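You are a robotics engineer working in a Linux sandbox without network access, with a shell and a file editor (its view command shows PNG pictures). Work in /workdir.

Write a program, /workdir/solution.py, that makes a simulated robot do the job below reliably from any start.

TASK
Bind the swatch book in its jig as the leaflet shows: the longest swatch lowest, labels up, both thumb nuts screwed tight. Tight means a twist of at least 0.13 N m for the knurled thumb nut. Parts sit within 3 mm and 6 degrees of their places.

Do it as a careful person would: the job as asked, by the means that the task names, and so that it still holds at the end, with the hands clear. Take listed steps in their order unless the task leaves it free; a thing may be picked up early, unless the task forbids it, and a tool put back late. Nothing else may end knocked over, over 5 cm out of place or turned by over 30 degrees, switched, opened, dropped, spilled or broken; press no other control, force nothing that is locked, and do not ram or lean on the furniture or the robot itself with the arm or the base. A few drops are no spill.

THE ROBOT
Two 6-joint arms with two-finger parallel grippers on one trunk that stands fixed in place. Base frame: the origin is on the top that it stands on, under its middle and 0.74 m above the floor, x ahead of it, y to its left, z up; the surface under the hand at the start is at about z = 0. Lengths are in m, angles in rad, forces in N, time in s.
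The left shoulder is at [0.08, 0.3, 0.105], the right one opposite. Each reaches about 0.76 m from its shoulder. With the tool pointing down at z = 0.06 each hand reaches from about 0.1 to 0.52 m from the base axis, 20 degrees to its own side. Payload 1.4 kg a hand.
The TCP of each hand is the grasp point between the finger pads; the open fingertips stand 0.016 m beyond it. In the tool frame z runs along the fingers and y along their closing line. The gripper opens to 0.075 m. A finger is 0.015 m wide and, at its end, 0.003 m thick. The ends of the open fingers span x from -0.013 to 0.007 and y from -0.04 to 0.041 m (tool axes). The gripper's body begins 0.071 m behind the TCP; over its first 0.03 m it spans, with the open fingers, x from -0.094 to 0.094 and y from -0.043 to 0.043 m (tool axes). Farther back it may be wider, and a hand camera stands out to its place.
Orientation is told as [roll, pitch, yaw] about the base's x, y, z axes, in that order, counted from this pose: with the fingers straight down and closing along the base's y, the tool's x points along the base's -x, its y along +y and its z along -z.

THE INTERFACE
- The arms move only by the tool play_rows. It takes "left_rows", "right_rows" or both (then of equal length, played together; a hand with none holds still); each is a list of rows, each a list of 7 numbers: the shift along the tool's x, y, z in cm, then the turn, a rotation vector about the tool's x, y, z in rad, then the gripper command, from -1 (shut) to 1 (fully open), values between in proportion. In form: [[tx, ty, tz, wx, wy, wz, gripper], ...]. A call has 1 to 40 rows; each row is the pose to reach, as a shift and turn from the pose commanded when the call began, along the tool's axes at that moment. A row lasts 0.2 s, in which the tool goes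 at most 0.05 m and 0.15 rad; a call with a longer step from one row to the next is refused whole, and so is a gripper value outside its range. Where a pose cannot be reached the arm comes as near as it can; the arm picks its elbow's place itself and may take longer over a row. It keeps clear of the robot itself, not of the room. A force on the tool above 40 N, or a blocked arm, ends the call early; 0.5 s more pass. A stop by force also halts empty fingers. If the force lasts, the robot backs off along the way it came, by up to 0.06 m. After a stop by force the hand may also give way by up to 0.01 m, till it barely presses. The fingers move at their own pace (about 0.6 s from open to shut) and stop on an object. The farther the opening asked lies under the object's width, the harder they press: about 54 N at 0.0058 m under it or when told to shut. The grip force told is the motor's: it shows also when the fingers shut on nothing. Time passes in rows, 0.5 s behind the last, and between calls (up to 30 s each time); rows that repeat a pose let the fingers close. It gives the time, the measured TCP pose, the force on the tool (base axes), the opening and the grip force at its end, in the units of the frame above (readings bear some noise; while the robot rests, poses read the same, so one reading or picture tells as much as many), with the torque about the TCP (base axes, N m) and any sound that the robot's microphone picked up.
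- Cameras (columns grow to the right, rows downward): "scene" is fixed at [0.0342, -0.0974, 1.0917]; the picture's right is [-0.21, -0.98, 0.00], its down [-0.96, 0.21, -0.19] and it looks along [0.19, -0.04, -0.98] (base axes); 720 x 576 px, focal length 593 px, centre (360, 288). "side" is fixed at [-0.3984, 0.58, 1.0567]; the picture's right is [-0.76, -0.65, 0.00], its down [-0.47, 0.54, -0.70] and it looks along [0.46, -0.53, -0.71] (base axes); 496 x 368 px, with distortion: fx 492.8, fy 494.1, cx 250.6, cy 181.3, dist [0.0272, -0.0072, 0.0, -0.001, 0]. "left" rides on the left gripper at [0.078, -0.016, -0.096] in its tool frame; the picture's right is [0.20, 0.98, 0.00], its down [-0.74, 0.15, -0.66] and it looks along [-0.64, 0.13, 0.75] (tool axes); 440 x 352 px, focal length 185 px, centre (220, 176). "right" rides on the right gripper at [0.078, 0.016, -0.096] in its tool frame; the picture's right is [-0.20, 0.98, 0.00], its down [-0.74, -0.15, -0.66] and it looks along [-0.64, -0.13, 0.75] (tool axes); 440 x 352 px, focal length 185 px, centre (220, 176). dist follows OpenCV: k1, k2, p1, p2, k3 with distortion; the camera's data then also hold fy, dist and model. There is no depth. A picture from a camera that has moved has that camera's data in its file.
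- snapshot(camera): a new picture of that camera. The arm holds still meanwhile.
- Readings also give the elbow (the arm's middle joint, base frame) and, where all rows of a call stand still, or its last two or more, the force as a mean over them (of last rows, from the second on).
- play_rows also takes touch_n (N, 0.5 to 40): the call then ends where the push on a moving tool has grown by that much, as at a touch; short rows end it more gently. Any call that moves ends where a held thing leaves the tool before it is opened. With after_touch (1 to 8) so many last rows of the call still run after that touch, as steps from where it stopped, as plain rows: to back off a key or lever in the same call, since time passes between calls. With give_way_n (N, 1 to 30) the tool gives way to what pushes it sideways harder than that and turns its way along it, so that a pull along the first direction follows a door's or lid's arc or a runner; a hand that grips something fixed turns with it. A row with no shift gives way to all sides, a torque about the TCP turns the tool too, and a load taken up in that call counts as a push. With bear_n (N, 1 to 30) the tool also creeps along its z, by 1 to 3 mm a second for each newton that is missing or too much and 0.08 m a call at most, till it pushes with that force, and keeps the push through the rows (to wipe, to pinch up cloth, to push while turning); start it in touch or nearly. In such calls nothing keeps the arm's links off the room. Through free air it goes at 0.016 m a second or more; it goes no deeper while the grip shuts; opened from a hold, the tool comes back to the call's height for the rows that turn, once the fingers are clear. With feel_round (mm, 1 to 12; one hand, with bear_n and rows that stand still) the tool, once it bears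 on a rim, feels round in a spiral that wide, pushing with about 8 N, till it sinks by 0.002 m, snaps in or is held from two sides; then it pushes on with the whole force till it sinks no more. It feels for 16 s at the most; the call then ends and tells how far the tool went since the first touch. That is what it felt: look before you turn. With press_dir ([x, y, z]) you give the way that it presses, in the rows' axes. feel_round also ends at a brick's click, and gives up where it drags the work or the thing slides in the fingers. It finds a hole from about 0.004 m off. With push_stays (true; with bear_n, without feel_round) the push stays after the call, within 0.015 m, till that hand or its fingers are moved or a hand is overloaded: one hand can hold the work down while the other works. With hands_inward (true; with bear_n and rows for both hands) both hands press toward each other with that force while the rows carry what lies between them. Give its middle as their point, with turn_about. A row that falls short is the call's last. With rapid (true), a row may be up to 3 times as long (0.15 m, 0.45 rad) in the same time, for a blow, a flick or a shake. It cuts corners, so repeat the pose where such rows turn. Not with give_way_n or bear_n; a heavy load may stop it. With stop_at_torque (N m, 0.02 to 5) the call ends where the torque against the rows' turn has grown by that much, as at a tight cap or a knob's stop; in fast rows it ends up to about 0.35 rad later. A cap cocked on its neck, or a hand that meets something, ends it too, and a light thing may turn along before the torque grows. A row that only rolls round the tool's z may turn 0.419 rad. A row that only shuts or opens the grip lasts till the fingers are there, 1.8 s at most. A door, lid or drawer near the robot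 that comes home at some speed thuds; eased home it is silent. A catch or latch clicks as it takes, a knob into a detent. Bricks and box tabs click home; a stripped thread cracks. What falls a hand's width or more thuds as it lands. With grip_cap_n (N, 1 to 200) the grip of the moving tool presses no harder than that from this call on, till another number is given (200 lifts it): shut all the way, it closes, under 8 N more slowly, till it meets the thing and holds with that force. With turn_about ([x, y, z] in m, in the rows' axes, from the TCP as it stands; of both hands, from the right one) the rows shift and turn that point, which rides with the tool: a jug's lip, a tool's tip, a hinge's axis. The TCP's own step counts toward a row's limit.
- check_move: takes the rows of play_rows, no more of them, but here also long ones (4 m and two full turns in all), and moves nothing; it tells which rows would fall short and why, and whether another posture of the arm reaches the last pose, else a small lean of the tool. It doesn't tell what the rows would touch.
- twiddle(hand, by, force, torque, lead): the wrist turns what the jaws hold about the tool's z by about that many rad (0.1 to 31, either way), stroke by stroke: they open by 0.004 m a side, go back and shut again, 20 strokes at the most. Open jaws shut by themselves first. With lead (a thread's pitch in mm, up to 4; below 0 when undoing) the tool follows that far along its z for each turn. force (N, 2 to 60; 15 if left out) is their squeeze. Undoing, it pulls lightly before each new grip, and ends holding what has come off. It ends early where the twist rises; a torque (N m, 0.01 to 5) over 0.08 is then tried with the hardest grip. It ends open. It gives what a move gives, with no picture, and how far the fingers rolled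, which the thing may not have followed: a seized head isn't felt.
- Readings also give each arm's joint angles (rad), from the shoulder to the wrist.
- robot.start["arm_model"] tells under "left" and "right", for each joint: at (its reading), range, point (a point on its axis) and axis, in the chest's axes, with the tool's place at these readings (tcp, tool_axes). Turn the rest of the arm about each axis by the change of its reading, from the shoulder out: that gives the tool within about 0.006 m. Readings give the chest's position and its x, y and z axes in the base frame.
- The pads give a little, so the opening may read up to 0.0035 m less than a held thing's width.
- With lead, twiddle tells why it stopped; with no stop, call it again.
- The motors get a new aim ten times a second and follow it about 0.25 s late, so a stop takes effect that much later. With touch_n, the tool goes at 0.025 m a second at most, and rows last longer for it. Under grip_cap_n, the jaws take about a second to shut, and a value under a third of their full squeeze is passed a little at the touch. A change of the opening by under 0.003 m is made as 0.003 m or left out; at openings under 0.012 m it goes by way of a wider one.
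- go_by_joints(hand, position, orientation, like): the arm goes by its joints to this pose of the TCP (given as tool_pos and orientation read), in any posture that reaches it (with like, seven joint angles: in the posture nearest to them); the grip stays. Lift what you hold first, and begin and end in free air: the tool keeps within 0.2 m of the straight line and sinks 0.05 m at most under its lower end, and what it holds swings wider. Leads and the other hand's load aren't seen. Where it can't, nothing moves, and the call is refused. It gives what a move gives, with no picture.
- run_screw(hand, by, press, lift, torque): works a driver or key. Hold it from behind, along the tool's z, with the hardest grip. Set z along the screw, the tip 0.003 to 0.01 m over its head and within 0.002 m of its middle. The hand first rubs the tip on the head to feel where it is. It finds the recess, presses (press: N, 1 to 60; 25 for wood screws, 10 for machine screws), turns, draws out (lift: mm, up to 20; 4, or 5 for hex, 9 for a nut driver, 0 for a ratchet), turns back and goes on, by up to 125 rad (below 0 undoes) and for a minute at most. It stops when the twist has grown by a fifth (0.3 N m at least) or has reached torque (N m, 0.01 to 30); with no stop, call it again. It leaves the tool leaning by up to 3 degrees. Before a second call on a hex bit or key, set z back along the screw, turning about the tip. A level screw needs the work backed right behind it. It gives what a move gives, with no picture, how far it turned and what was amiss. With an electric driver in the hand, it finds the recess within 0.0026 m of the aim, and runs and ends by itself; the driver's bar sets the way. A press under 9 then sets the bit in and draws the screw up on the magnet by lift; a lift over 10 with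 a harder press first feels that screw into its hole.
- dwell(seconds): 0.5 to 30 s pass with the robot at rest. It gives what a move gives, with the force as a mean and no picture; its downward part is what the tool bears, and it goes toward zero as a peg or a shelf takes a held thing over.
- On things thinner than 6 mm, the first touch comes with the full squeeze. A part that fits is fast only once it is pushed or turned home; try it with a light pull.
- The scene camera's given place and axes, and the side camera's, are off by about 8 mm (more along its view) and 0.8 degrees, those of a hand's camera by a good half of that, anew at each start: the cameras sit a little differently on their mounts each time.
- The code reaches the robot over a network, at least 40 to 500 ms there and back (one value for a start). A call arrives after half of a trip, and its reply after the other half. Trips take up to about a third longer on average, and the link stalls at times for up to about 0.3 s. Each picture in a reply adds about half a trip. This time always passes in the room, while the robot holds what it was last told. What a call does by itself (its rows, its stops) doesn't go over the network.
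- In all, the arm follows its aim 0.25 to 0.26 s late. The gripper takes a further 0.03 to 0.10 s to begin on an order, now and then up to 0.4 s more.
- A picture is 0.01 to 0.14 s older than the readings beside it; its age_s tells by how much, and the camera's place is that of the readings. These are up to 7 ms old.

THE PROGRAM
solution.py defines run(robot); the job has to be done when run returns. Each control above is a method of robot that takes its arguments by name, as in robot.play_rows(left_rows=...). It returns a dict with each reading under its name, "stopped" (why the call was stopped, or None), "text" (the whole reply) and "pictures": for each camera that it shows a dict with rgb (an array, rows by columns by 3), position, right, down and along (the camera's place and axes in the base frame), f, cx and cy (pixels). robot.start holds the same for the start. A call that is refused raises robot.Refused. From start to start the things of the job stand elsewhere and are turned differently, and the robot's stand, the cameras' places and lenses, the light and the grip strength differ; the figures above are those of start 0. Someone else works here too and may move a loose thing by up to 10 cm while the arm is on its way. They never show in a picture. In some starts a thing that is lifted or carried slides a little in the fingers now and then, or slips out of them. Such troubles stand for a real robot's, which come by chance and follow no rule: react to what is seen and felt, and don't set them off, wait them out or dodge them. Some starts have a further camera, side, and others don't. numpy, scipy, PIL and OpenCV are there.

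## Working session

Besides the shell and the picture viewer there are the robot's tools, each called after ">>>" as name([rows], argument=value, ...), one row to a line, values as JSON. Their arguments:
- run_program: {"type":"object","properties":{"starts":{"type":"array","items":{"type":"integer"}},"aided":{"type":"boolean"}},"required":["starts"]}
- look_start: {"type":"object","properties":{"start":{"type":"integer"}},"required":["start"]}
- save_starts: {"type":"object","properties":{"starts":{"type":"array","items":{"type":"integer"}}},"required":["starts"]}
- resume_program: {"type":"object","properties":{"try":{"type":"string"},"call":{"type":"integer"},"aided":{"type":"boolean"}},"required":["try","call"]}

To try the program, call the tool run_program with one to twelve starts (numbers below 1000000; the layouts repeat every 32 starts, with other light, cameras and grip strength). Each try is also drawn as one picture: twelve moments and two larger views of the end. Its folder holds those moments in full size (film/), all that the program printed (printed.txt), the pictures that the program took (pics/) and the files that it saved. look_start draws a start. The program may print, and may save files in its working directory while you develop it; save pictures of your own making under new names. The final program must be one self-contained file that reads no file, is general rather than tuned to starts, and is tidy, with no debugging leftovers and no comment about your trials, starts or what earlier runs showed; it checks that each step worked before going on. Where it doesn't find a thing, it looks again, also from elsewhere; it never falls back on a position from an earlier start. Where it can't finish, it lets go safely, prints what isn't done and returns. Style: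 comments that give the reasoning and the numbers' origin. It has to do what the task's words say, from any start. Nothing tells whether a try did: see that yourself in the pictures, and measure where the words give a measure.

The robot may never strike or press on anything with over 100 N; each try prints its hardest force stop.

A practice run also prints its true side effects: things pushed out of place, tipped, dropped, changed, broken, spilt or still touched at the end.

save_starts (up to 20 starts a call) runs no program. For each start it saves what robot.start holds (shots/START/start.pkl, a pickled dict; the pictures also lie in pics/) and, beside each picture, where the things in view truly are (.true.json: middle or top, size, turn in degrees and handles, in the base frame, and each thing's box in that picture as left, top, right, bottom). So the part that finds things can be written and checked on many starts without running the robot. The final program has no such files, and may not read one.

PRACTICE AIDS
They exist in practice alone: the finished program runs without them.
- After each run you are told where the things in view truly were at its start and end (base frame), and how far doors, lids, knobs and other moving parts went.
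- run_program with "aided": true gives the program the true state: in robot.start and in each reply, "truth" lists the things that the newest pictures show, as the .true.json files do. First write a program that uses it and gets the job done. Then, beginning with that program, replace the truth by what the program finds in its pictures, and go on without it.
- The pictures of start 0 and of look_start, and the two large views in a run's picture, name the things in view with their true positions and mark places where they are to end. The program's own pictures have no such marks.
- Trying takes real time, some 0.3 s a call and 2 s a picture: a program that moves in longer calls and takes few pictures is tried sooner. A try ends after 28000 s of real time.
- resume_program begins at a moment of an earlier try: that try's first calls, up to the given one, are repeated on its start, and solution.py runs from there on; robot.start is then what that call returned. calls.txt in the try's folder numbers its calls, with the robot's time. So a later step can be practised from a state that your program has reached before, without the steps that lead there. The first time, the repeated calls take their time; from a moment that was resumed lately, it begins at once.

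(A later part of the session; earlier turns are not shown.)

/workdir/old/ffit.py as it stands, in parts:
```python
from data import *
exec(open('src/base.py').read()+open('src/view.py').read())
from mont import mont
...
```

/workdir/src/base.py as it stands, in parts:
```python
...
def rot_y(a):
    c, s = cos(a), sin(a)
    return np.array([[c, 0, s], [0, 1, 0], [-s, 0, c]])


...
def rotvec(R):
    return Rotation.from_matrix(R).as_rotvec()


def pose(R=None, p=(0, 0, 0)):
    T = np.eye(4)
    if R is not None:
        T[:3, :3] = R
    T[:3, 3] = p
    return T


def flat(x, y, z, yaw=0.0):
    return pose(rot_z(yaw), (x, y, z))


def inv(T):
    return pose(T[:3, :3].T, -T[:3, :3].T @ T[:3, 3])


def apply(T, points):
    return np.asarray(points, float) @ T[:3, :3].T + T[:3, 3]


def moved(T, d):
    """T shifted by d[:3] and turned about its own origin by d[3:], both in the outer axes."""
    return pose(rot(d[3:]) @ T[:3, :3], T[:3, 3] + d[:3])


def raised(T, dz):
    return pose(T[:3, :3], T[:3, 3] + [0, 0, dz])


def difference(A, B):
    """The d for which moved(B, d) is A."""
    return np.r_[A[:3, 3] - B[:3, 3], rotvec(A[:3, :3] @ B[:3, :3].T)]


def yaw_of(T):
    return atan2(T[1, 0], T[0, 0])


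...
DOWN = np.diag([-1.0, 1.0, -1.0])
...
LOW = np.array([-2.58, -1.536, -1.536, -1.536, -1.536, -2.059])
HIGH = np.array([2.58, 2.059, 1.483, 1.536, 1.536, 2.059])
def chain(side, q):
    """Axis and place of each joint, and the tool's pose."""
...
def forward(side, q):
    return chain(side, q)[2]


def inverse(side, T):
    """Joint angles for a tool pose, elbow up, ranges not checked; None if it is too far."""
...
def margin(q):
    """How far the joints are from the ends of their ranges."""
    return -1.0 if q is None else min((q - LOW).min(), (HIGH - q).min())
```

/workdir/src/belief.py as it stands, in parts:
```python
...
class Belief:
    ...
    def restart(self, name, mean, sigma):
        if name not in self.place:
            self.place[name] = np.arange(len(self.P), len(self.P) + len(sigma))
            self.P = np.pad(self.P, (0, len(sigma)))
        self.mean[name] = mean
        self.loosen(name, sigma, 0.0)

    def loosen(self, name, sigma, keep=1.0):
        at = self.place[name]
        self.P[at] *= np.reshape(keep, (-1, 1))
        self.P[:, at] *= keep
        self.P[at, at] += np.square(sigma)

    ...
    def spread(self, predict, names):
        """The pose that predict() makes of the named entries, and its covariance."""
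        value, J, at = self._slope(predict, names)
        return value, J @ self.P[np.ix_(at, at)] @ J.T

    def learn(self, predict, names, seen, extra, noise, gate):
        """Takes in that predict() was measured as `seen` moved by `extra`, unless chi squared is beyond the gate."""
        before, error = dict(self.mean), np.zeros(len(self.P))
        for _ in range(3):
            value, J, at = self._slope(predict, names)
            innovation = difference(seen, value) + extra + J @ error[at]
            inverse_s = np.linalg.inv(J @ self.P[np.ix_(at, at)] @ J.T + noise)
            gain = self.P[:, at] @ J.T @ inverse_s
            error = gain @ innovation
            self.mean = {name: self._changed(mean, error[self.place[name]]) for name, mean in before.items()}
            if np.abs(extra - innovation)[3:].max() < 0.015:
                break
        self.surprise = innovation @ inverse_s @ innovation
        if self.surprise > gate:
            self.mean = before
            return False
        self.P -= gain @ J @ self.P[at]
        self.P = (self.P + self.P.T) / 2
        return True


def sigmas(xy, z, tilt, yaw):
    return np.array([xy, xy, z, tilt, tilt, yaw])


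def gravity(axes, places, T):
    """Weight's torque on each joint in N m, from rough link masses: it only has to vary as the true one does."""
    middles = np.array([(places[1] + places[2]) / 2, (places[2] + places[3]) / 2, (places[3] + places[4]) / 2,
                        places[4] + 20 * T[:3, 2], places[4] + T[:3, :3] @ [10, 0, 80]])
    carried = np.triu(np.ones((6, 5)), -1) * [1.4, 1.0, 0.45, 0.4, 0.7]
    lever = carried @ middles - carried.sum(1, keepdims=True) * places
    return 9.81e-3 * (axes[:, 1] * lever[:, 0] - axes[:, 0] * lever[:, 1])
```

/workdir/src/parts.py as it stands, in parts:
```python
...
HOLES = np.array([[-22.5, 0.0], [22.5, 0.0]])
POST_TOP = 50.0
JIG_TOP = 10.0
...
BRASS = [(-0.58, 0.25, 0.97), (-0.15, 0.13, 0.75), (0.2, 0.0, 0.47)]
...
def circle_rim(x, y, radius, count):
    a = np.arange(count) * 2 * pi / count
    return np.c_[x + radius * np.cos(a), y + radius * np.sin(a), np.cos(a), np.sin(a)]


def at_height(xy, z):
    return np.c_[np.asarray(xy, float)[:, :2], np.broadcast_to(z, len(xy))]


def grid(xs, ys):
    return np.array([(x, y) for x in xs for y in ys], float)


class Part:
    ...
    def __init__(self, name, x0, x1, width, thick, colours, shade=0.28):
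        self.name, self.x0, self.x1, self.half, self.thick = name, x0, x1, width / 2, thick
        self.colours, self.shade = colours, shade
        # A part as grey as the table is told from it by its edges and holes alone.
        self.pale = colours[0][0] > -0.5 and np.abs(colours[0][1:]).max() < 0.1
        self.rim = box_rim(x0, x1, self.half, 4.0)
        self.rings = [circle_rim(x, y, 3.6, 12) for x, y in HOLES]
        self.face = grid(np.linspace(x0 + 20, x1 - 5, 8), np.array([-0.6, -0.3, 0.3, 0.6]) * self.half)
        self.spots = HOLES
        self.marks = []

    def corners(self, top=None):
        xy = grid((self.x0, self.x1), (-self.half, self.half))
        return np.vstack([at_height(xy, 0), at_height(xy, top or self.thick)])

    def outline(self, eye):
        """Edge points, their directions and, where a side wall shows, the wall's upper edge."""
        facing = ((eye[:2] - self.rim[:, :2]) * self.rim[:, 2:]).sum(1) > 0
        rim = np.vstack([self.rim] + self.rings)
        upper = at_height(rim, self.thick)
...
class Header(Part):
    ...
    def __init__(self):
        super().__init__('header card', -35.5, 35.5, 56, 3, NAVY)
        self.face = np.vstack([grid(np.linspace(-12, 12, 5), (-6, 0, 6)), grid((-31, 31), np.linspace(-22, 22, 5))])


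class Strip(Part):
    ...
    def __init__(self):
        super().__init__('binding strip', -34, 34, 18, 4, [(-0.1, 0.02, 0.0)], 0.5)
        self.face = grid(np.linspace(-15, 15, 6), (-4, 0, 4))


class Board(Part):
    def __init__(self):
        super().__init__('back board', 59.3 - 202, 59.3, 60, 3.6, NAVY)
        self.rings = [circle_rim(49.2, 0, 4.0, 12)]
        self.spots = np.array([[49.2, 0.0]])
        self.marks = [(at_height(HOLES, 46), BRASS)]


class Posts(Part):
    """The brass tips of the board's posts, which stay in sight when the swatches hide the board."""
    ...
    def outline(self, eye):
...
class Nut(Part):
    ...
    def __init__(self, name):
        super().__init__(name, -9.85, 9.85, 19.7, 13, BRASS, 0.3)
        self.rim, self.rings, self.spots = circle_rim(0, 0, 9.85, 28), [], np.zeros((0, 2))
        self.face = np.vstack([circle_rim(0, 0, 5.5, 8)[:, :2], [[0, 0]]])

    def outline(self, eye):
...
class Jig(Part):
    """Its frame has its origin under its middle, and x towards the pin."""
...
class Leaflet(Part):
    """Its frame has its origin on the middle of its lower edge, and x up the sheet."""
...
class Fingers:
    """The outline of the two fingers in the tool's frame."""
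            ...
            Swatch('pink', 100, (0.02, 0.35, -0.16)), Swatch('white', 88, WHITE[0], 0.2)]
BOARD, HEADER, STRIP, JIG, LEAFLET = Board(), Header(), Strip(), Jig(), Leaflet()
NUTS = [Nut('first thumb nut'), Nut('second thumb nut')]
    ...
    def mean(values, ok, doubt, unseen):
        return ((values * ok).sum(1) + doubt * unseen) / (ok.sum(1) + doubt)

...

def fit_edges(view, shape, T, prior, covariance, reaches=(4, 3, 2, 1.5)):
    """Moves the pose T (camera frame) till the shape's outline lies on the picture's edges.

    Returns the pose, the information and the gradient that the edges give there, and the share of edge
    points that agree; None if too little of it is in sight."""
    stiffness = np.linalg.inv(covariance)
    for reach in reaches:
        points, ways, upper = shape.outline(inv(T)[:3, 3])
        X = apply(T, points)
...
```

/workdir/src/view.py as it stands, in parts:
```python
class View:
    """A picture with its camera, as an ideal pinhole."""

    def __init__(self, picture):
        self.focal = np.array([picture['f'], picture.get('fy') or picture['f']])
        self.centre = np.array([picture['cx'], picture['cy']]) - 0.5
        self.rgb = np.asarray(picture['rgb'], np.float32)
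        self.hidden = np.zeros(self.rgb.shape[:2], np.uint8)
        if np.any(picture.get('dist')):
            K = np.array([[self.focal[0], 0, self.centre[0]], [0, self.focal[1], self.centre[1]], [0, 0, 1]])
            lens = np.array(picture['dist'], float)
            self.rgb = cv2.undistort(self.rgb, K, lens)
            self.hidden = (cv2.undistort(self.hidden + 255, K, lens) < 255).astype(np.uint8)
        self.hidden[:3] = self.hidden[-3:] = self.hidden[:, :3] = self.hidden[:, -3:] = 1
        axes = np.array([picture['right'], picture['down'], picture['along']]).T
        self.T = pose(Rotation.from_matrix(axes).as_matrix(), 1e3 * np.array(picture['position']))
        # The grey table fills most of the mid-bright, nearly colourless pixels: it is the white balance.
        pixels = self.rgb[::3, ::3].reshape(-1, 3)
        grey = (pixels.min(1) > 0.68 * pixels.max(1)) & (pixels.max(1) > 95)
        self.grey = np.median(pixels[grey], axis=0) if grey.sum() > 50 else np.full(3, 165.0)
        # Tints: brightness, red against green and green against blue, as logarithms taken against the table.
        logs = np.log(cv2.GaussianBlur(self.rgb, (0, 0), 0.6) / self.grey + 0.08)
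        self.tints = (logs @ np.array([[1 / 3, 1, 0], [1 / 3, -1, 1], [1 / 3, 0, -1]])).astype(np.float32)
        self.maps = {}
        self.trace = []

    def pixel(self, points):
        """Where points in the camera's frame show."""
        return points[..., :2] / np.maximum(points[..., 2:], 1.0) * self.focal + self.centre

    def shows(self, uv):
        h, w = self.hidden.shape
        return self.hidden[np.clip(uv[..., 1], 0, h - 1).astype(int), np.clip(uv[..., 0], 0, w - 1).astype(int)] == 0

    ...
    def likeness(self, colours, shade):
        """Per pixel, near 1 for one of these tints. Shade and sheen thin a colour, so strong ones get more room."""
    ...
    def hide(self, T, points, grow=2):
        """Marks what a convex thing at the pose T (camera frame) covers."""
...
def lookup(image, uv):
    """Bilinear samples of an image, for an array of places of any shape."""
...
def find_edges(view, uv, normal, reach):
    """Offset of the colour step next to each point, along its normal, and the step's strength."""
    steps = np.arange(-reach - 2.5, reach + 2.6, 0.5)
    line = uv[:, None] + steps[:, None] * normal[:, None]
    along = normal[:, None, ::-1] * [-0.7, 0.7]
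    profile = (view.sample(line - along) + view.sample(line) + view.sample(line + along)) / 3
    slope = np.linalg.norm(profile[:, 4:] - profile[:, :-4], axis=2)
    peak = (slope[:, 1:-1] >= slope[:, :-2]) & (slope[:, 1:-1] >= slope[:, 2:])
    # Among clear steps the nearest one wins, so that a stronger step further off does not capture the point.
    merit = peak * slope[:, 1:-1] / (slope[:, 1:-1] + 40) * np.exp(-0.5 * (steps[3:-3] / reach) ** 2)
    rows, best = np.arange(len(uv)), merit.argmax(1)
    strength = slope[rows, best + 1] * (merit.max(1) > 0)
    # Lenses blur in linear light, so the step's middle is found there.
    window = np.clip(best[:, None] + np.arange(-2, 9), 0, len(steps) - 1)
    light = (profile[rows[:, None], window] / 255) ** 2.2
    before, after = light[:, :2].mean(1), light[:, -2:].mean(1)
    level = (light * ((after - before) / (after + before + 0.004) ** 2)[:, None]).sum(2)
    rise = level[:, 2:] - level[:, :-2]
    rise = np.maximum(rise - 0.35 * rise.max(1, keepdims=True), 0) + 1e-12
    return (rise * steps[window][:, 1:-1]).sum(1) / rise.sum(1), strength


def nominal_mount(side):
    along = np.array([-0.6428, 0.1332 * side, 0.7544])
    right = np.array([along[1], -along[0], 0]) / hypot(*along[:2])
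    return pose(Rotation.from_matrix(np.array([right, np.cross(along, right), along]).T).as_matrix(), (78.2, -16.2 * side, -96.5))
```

View /workdir/v/a.png

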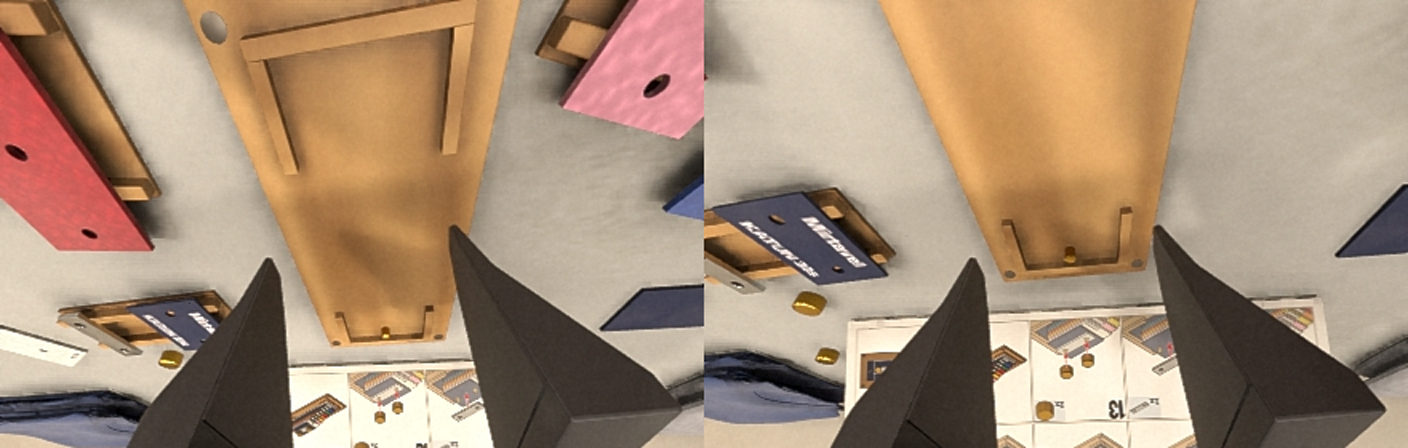

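```bash
cd /workdir; python - <<'EOF'
import re
s=open('src/view.py').read()
s=s.replace("def __init__(self, picture):","def __init__(self, picture, greys):")
s=s.replace("""        self.grey = np.median(pixels[grey], axis=0) if grey.sum() > 50 else np.full(3, 165.0)
""","""        if grey.mean() > 0.1 or not greys:
            greys.append(np.median(pixels[grey] if grey.any() else pixels, axis=0))
""").replace("/ self.grey + 0.08","/ np.median(greys, axis=0) + 0.08")
s=s.replace("        self.trace = []\n","        self.trace = []  # dev\n")
s=s.replace('''along its normal, and the step's strength."""''','''along its normal, its strength and its bright side."""''')
s=s.replace("""    return (rise * steps[window][:, 1:-1]).sum(1) / rise.sum(1), strength""","""    bright = np.tanh(4 * (after - before).sum(1) / (after + before + 0.004).sum(1))
    return (rise * steps[window][:, 1:-1]).sum(1) / rise.sum(1), strength, bright""")
open('src/view.py','w').write(s)
s=open('src/parts.py').read()
a=s.index("def fit_edges")
s=s[:a]+'''class Fit:
    """Moves the pose T (camera frame) till the shape's outline lies on the picture's edges.

    It holds the pose, the information H and the gradient g that the edges give there, and how well they agree."""

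    def __init__(self, view, shape, T, prior, covariance, reaches=(4, 3, 2, 1.5)):
        self.agree = 0.0
        # A seventh unknown is how far blur and sharpening shift every edge to its bright side: about 0.2 px.
        stiffness = np.pad(np.linalg.inv(covariance), (0, 1))
        bias = 0.0
        for reach in reaches:
            points, ways, upper = shape.outline(inv(T)[:3, 3])
            X = apply(T, points)
            uv = view.pixel(X)
            ok = view.shows(uv) & (X[:, 2] > 20)
            if ok.sum() < 10:
                return
            points, uv = points[ok], uv[ok]
            tangent = view.pixel(X[ok] + 0.1 * ways[ok] @ T[:3, :3].T) - uv
            normal = tangent[:, ::-1] * [-1, 1] / (np.linalg.norm(tangent, axis=1, keepdims=True) + 1e-9)
            offset, strength, bright = find_edges(view, uv, normal, reach)
            # A side wall a pixel or two wide blurs into the edge, and a faint edge is noisy.
            wall = np.abs(((view.pixel(apply(T, upper[ok])) - uv) * normal).sum(1))
            sigma = np.sqrt(0.25 ** 2 + (0.5 * np.minimum(wall, 2)) ** 2 + (5 / (strength + 1e-3)) ** 2)
            found = uv + offset[:, None] * normal
            for _ in range(3):
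                X = apply(T, points)
                miss = ((view.pixel(X) - found) * normal).sum(1) + bias * bright
                pull = normal * view.focal / X[:, 2:]
                pull = np.c_[pull, -(pull * X[:, :2]).sum(1) / X[:, 2]]
                J = np.c_[pull, np.cross(X - T[:3, 3], pull), bright]
                weight = 1 / sigma ** 2 / (1 + (miss / (sigma * reach / 1.5)) ** 2) ** 2
                H, g = J.T @ (J * weight[:, None]), -J.T @ (weight * miss)
                H[6, 6] += 0.2 ** -2
                g[6] -= bias * 0.2 ** -2
                step = np.linalg.solve(H + stiffness, g + stiffness @ np.r_[difference(prior, T), 0])
                T, bias, g = moved(T, step[:6]), bias + step[6], g - H @ step
        self.T, self.H, self.g = T, H[:6, :6] - np.outer(H[6, :6], H[6, :6]) / H[6, 6], g[:6] - H[6, :6] * g[6] / H[6, 6]
        # Edges along and across the part are counted apart: a card slid lengthwise still fits its long sides.
        good = (np.abs(miss) < 0.4 + 1.2 * np.minimum(sigma, 1)) & (strength > 8)
        shares = np.c_[ways[ok, 1] ** 2, 1 - ways[ok, 1] ** 2]
        self.agree = ((good @ shares + 3 * good.mean()) / (shares.sum(0) + 3)).min()
        view.trace.append((shape, view.pixel(apply(T, points)), good, miss, bias, points))  # dev
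'''
s=s.replace('''        self.marks = []

    def corners''','''        self.marks = []
        self.grips, self.reach_below = (0, -12, -30, -50), 1.5
        self.guides = at_height(HOLES, 0)

    def covers(self, T, points, room):
        """Which of the points lie over or under the part at the pose T."""
        x, y, _ = apply(inv(T), points).T
        return (x > self.x0 - room) & (x < self.x1 + room) & (np.abs(y) < self.half + room)

    def corners''')
s=s.replace('''        self.face = np.vstack([grid(np.linspace(-12, 12, 5)''','''        self.grips = (0, -12, 12)
        self.face = np.vstack([grid(np.linspace(-12, 12, 5)''')
s=s.replace('''        self.face = grid(np.linspace(-15, 15, 6), (-4, 0, 4))''','''        self.grips = (0,)
        self.face = grid(np.linspace(-15, 15, 6), (-4, 0, 4))''')
s=s.replace('''        self.marks = [(at_height(HOLES, 46), BRASS)]''','''        self.marks = [(at_height(HOLES, 46), BRASS)]
        self.grips, self.reach_below = (-40, -20, -60, -5, -78), 0.0
        self.guides = at_height(grid((-130, 49.2), (0,)), 0)''')
s=s.replace('''        self.face = np.vstack([circle_rim(0, 0, 5.5, 8)[:, :2], [[0, 0]]])''','''        self.face = np.vstack([circle_rim(0, 0, 5.5, 8)[:, :2], [[0, 0]]])
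        self.grips, self.reach_below, self.guides = (0,), -4.0, np.zeros((1, 3))''')
s=s.replace("BOARD, HEADER, STRIP, JIG, LEAFLET = Board(), Header(), Strip(), Jig(), Leaflet()","BOARD, POSTS, HEADER, STRIP, JIG, LEAFLET = Board(), Posts(), Header(), Strip(), Jig(), Leaflet()")
open('src/parts.py','w').write(s)
s=open('src/belief.py').read()
a=s.index("def gravity"); s=s[:a].rstrip()+'\n'
s=s.replace('''    def learn(self, predict, names, seen, extra, noise, gate):
        """Takes in that predict() was measured as `seen` moved by `extra`, unless chi squared is beyond the gate."""
''','''    def learn(self, predict, names, fit, gate=35):
        """Takes in that predict() was measured by the fit, unless its chi squared is beyond the gate."""
        noise = np.linalg.inv(fit.H + np.diag(sigmas(300, 300, 3, 3) ** -2.0))
        # Neighbouring edge points share their errors, so the fit is trusted less than it claims.
        seen, extra, noise = fit.T, noise @ fit.g, 2 * noise + np.diag(sigmas(0.12, 0.2, 0.002, 0.0015) ** 2)
''')
s=s.replace("        self.surprise = innovation @ inverse_s @ innovation\n        if self.surprise > gate:","        self.surprise = innovation @ inverse_s @ innovation  # dev\n        if innovation @ inverse_s @ innovation > gate:")
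open('src/belief.py','w').write(s)
EOF
cat > src/arm.py <<'EOF'


# ---------------------------------------------------------------------------------------------- the arms
class Trouble(Exception):
    """A step went wrong in a way that another try may mend."""


SHOULDER = np.eye(6)[1]


def gravity(axes, places, T):
    """Weight's torque on each joint in N m, from rough link masses: it only has to vary as the true one does."""
    middles = np.array([(places[1] + places[2]) / 2, (places[2] + places[3]) / 2, (places[3] + places[4]) / 2,
                        places[4] + 20 * T[:3, 2], places[4] + T[:3, :3] @ [10, 0, 80]])
    carried = np.triu(np.ones((6, 5)), -1) * [1.4, 1.0, 0.45, 0.4, 0.7]
    lever = carried @ middles - carried.sum(1, keepdims=True) * places
    return 9.81e-3 * (axes[:, 1] * lever[:, 0] - axes[:, 0] * lever[:, 1])


class Arm:
    """One arm, moved joint by joint, with what is known of its friction and of the errors in its readings."""

    JITTER = np.array([0.7, 0.7, 0.8, 1.0, 1.2, 1.5]) * 1e-3

    def __init__(self, robot, belief, name):
        self.robot, self.belief, self.name = robot, belief, name
        self.side = 1 if name == 'left' else -1
        self.names = self.errors, self.jitter, self.mount = [name + what for what in (' arm', ' jitter', ' camera')]
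        # Six errors of the arm's foot, then for each joint its zero, its give under load and half its backlash.
        belief.restart(self.errors, np.r_[np.zeros(18), np.full(6, -0.002)], np.r_[
            5, 5, 5, 0.007, 0.007, 0.001, 0.02, 0.02, 0.02, 0.03, 0.03, 0.06,
            1e-5, 0.001, 0.002, 0.01, 0.01, 0.01, np.full(6, 0.0015)])
        belief.restart(self.jitter, np.zeros(6), self.JITTER)
        belief.restart(self.mount, nominal_mount(self.side), sigmas(4.5, 4.5, 0.006, 0.006))
        # How far each joint's aim has to lead it, downwards and upwards, before friction lets it move.
        self.band = np.outer((-1, 1), (0.009, 0.017, 0.015, 0.02, 0.02, 0.018))
        self.lean, self.greys, self.grip = np.zeros(6), [], 1.0
        self.q, self.aim, self.held, self.parked = None, None, None, False
        self.read(robot.start)

    def read(self, reply):
        turn = Rotation.from_euler('xyz', reply[self.name + '_orientation']).as_matrix()
        q = inverse(self.side, pose(turn @ DOWN, 1e3 * np.array(reply[self.name + '_tool_pos'])))
        if self.q is not None:
            self.lean = self.lean_at(q)
            step = np.abs(q - self.q)
            keep = np.exp(-step.max() / 0.15 - step / 0.05)
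            self.belief.mean[self.jitter] = self.belief[self.jitter] * keep
            self.belief.loosen(self.jitter, self.JITTER * np.sqrt(1 - keep ** 2), keep)
        self.q, self.reply, self.opening = q, reply, 1e3 * reply[self.name + '_opening']

    def backlash(self):
        return np.clip(-self.belief[self.errors][18:], 0.001, 0.006)

    def lean_at(self, q):
        """On which flank of its backlash each joint lies (-1 to 1) after a move to q."""
        return np.clip(self.lean + (q - self.q) / self.backlash(), -1, 1)

    def tool(self, q=None, lean=None):
        """Where the tool truly is at these joint readings."""
        q = self.q if q is None else q
        lean = self.lean if lean is None else lean
        errors = self.belief[self.errors]
        give = errors[12:18] * gravity(*chain(self.side, q))
        T = forward(self.side, q + errors[6:12] + give + errors[18:] * lean + self.belief[self.jitter])
        foot = flat(60, 300 * self.side, 0)
        return moved(foot, errors[:6]) @ inv(foot) @ T

    def camera(self):
        return self.tool() @ self.belief[self.mount]

    def solve(self, T, rounds=3):
        """The joint readings at which the tool is truly at T, or None."""
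        ideal = inverse(self.side, T)
        if ideal is None:
            return None
        q = ideal - self.belief[self.errors][6:12]
        for _ in range(rounds):
            now = inverse(self.side, self.tool(q))
            if now is None:
                return None
            q = q + ideal - now
        return q

    def sunk(self, q, depth):
        """q with the shoulder alone turned so that the fingertips go down by depth."""
        for _ in range(4):
            _, places, T = chain(self.side, q)
            lever = (apply(T, [0, 0, 15]) - places[1])[:2] @ [cos(q[0]), sin(q[0])]
            q = q + SHOULDER * depth / 4 / max(lever, 60)
        return q

    def doubt(self, q):
        """Standard deviation of the tool's height at q."""
        return self.belief.spread(lambda: self.tool(q), [self.errors])[1][2, 2] ** 0.5

    def play(self, aims, **options):
        """Plays aims for the joints as rows."""
        for first in range(0, len(aims), 40):
            some = [np.clip(aim, LOW + 0.005, HIGH - 0.005) for aim in aims[first:first + 40]]
            steps = [inv(forward(self.side, self.aim)) @ forward(self.side, aim) for aim in some]
            rows = [[*(D[:3, 3] / 10).tolist(), *rotvec(D[:3, :3]).tolist(), self.grip] for D in steps]
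            reply = self.robot.play_rows(**{self.name + '_rows': rows}, **options)
            self.read(reply)
            self.aim = some[-1]
            if reply['stopped'] or 'out of reach' in reply['text']:
                self.anchor()
                raise Trouble(f'the {self.name} arm was stopped: {reply["stopped"] or "out of reach"}')

    def anchor(self):
        """Rows count from the commanded pose, which no reading tells: a move by joints to a known pose fixes it."""
        self.aim = self.q
        T = forward(self.side, self.q)
        self.read(self.robot.go_by_joints(
            hand=self.name, position=(T[:3, 3] / 1e3).tolist(), like=list(self.reply[self.name + '_joint angles']),
            orientation=Rotation.from_matrix(T[:3, :3] @ DOWN).as_euler('xyz').tolist()))

    def go(self, q, pace=1.0, touching=False):
        """Moves all joints evenly to the readings q. Each aim leads by the joint's friction, so that it gets there."""
        before = self.q
        way = np.sign(q - before) * (np.abs(q - before) > 0.001)
        lead = np.select([way < 0, way > 0], self.band, self.band.mean(0))
        first, last = before + 0.8 * lead + 0.2 * self.band.mean(0), np.where(way, q, before) + lead
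        aims = self.ramp(self.aim, first, 1.5) + self.ramp(first, last, pace) + [last]
        self.play(aims)
        note('   go', (q - before) * 1e3, 'miss', (self.q - q) * 1e3, 'lead', lead * 1e3, level=2)  # dev
        if not touching:
            lag, came = self.aim - self.q, (self.q - before) * way > 0.0015
            for joint in np.flatnonzero(way):
                end = int(way[joint] > 0)
                self.band[end, joint] += (0.7 if came[joint] else 1.0) * (lag[joint] - self.band[end, joint])
            self.band = np.clip(self.band, [[-0.045], [0.002]], [[-0.002], [0.045]])

    def ramp(self, a, b, pace):
        """Aims from a to b that start and end softly; at pace 1.5 the fastest row is just inside 50 mm and 0.15 rad."""
        poses = [forward(self.side, q) for q in np.linspace(a, b, 9)]
        steps = np.array([difference(A, B) for A, B in zip(poses, poses[1:])])
        size = 8 * max(np.linalg.norm(steps[:, :3], axis=1).max() / 30, np.linalg.norm(steps[:, 3:], axis=1).max() / 0.09)
        count = int(size * pi / 2 / pace) + 1
        return [a + (b - a) * (1 - cos(pi * (k + 1) / count)) / 2 for k in range(count)]

    def open(self, width):
        self.grip = float(np.clip(width / 37.5 - 1, -1, 1))
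        self.play([self.aim] * 2)

    def shut(self, force):
        self.grip = -1.0
        self.play([self.aim] * 4, grip_cap_n=force)

    def polar(self, bearing, radius, z, pitch):
        q = inverse(self.side, pose(rot_y(pitch) @ DOWN, (60 + radius, 300 * self.side, z)))
        return np.r_[bearing, q[1:]]

    def tucked(self, bearing):
        """Drawn in over its foot, the arm can swing round inside the table's edges and above all that lies on it."""
        return self.polar(bearing, 190, 160, -0.1)

    def view(self):
        """A new picture from the hand, with the fingers and the gripper's body marked as hidden."""
        view = View(self.robot.snapshot(camera=self.name)['pictures'][self.name], self.greys)
        T = inv(self.belief[self.mount])
        for hull in Fingers(self.opening).both(Fingers.HULL):
            view.hide(T, hull)
        view.hidden[int(view.pixel(apply(T, [7, 0, -58]))[1]):] = 1
        keep_view(view)  # dev
        return view

    def find_fingers(self):
        """The fingers' outline tells where the camera sits on the hand."""
        view = View(self.robot.snapshot(camera=self.name)['pictures'][self.name], self.greys)
        fingers = Fingers(self.opening)

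        def predict():
            return inv(self.belief[self.mount])

        T, S = self.belief.spread(predict, [self.mount])
        points, ways, _ = fingers.outline()
        X = apply(T, points)
        tangent = view.pixel(X + 0.1 * ways @ T[:3, :3].T) - view.pixel(X)
        normal = 2.5 * tangent[:, ::-1] * [-1, 1] / np.linalg.norm(tangent, axis=1, keepdims=True)
        shifts = np.mgrid[-14:15:1.4, -14:15:1.4, -16:17:2.0].reshape(3, -1).T
        uv = view.pixel(X + shifts[:, None])
        dark = view.likeness([(-0.9, 0, 0)], 0.4)
        shift = shifts[np.abs((lookup(dark, uv + normal) - lookup(dark, uv - normal)).sum(1)).argmax()]
        fit = Fit(view, fingers, moved(T, np.r_[shift, 0, 0, 0]), T, S)
        keep_view(view); note('fingers', self.name, fit.agree)  # dev
        return fit.agree > 0.7 and self.belief.learn(predict, [self.mount], fit)
EOF
cat > src/room.py <<'EOF'


# ---------------------------------------------------------------------------------------------- the room
FINGER = np.array([[6.6, 0, 15.8], [6.6, 3, 14.4], [0, 1.5, 14.7], [-6.1, 0, 13.6], [-6.1, 3, 13.6], [-13, 2, 6],
                   [7, 5, 4], [-4, 5, 4], [-22, 3, -4], [7, 7.5, -12], [-45, 3, -30], [7, 21, -46], [8, 25, -54]])
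BODY = np.vstack([at_height(grid(np.linspace(-94, 94, 9), (-43, -21, 0, 21, 43)), -71),
                  at_height(grid((-94, 0, 94), (-43, 43)), -101), at_height(grid((60, 100), (-38, 38)), -120)])
# The posts stand 60 mm high in the jig, and nothing else within reach is as tall.
CEILING = JIG_TOP + POST_TOP + 6


def gripper_points(opening):
    return np.vstack(Fingers(opening).both(FINGER) + [BODY])


def segment_distance(points, a, b):
    along = np.clip((points - a) @ (b - a) / ((b - a) @ (b - a)), 0, 1)
    return np.linalg.norm(points - a - along[:, None] * (b - a), axis=1).min()


class Room:
    """Keeps an arm and its load off the leaflet, the wall that it leans on, the camera's pole and the robot."""

    def __init__(self, belief):
        self.belief = belief

    def gap(self, arm, q, shape):
        """The least distance to those things at the readings q, and the height of the shape's lowest point."""
        _, places, _ = chain(arm.side, q)
        T = arm.tool(q)
        points = apply(T, shape)
        links = np.vstack([np.linspace(places[2], places[3], 4), places[4], places[4] + 60 * T[:3, 2]])
        both, radius = np.vstack([points, links]), np.r_[np.zeros(len(points)), np.full(len(links), 40.0)]
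        sheet = self.belief[JIG.name] @ self.belief[LEAFLET.name]
        _, across, over = apply(inv(sheet), both).T
        wall = 190 - apply(inv(flat(*sheet[:3, 3], yaw_of(sheet))), both)[:, 0]
        gaps = [(np.minimum(np.maximum(over, np.abs(across) - LEAFLET.half), wall) - radius).min(),
                (np.hypot(*both[:, :2].T) - radius).min() - 45,
                segment_distance(points, places[1], places[2]) - 35]
        gaps += [segment_distance(points, np.array([60, y, 0.0]), np.array([60, y, 105.0])) - 55 for y in (-300, 300)]
        return min(gaps), points[:, 2].min()

    def allows(self, arm, q, shape, spare=0.06):
        return margin(q) > spare and self.gap(arm, q, shape)[0] > 8

    def lifted(self, arm, q, shape, floor):
        """q raised till the shape is above the floor: straight up while the wrist allows it, then by the shoulder."""
        for _ in range(30):
            short = floor - self.gap(arm, q, shape)[1]
            if short < 0.5:
                break
            higher = inverse(arm.side, raised(forward(arm.side, q), min(short, 12)))
            q = higher if margin(higher) > min(margin(q), 0.08) - 1e-3 else arm.sunk(q, -min(short + 1, 12))
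        return q

    def route(self, arm, a, b, shape, floor):
        """Readings to pass on the way from a to b."""
        least = min(12, self.gap(arm, a, shape)[0] - 2, self.gap(arm, b, shape)[0] - 2)

        def free(*stops):
            for p, q in zip(stops, stops[1:]):
                for r in np.linspace(p, q, 3 + int(np.abs((q - p) * [3, 3, 3, 2, 2, 1]).max() / 0.12)):
                    gap, height = self.gap(arm, r, shape)
                    if gap < least or height < floor - 3:
                        return False
            return True

        if free(a, b):
            return [b]
        rng = np.random.default_rng(0)
        for tries in range(400):
            wide = min(tries / 60, 1)
            vias = [a + (b - a) * np.clip(share + wide * rng.normal(0, 0.5, 6), 0, 1) for share in ([0.5], [0.2, 0.8])[tries % 2]]
            vias = [q - SHOULDER * rng.uniform(0.05, 0.2 + 0.3 * wide) + wide * rng.normal(0, 0.15, 6) for q in vias]
            if min(map(margin, vias)) > 0.05 and free(a, *vias, b):
                return vias + [b]
        raise Trouble('no free way for the arm')


def bare_table(view, camera):
    """A function that tells how far places are from anything that the scene picture shows on the table."""
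    xs, ys = np.arange(0, 640, 4.0), np.arange(-720, 720, 4.0)
    uv = view.pixel(apply(inv(camera), at_height(grid(xs, ys), 0)))
    tints = lookup(view.tints, uv).reshape(len(xs), len(ys), 3)
    window = np.ones((3, 3), np.uint8)
    even = (cv2.dilate(tints, window) - cv2.erode(tints, window)).max(2) < 0.14
    grey = (np.abs(tints - [-0.05, 0, 0]) < [0.4, 0.07, 0.09]).all(2)
    bare = np.pad(even & grey & view.shows(uv).reshape(even.shape), 1)
    distance = 4 * cv2.distanceTransform(bare.astype(np.uint8), cv2.DIST_L2, 5)
    return lambda points: lookup(distance, (points[..., 1::-1] - [ys[0], xs[0]]) / 4 + 1)
EOF
```

```text
(no output)
```

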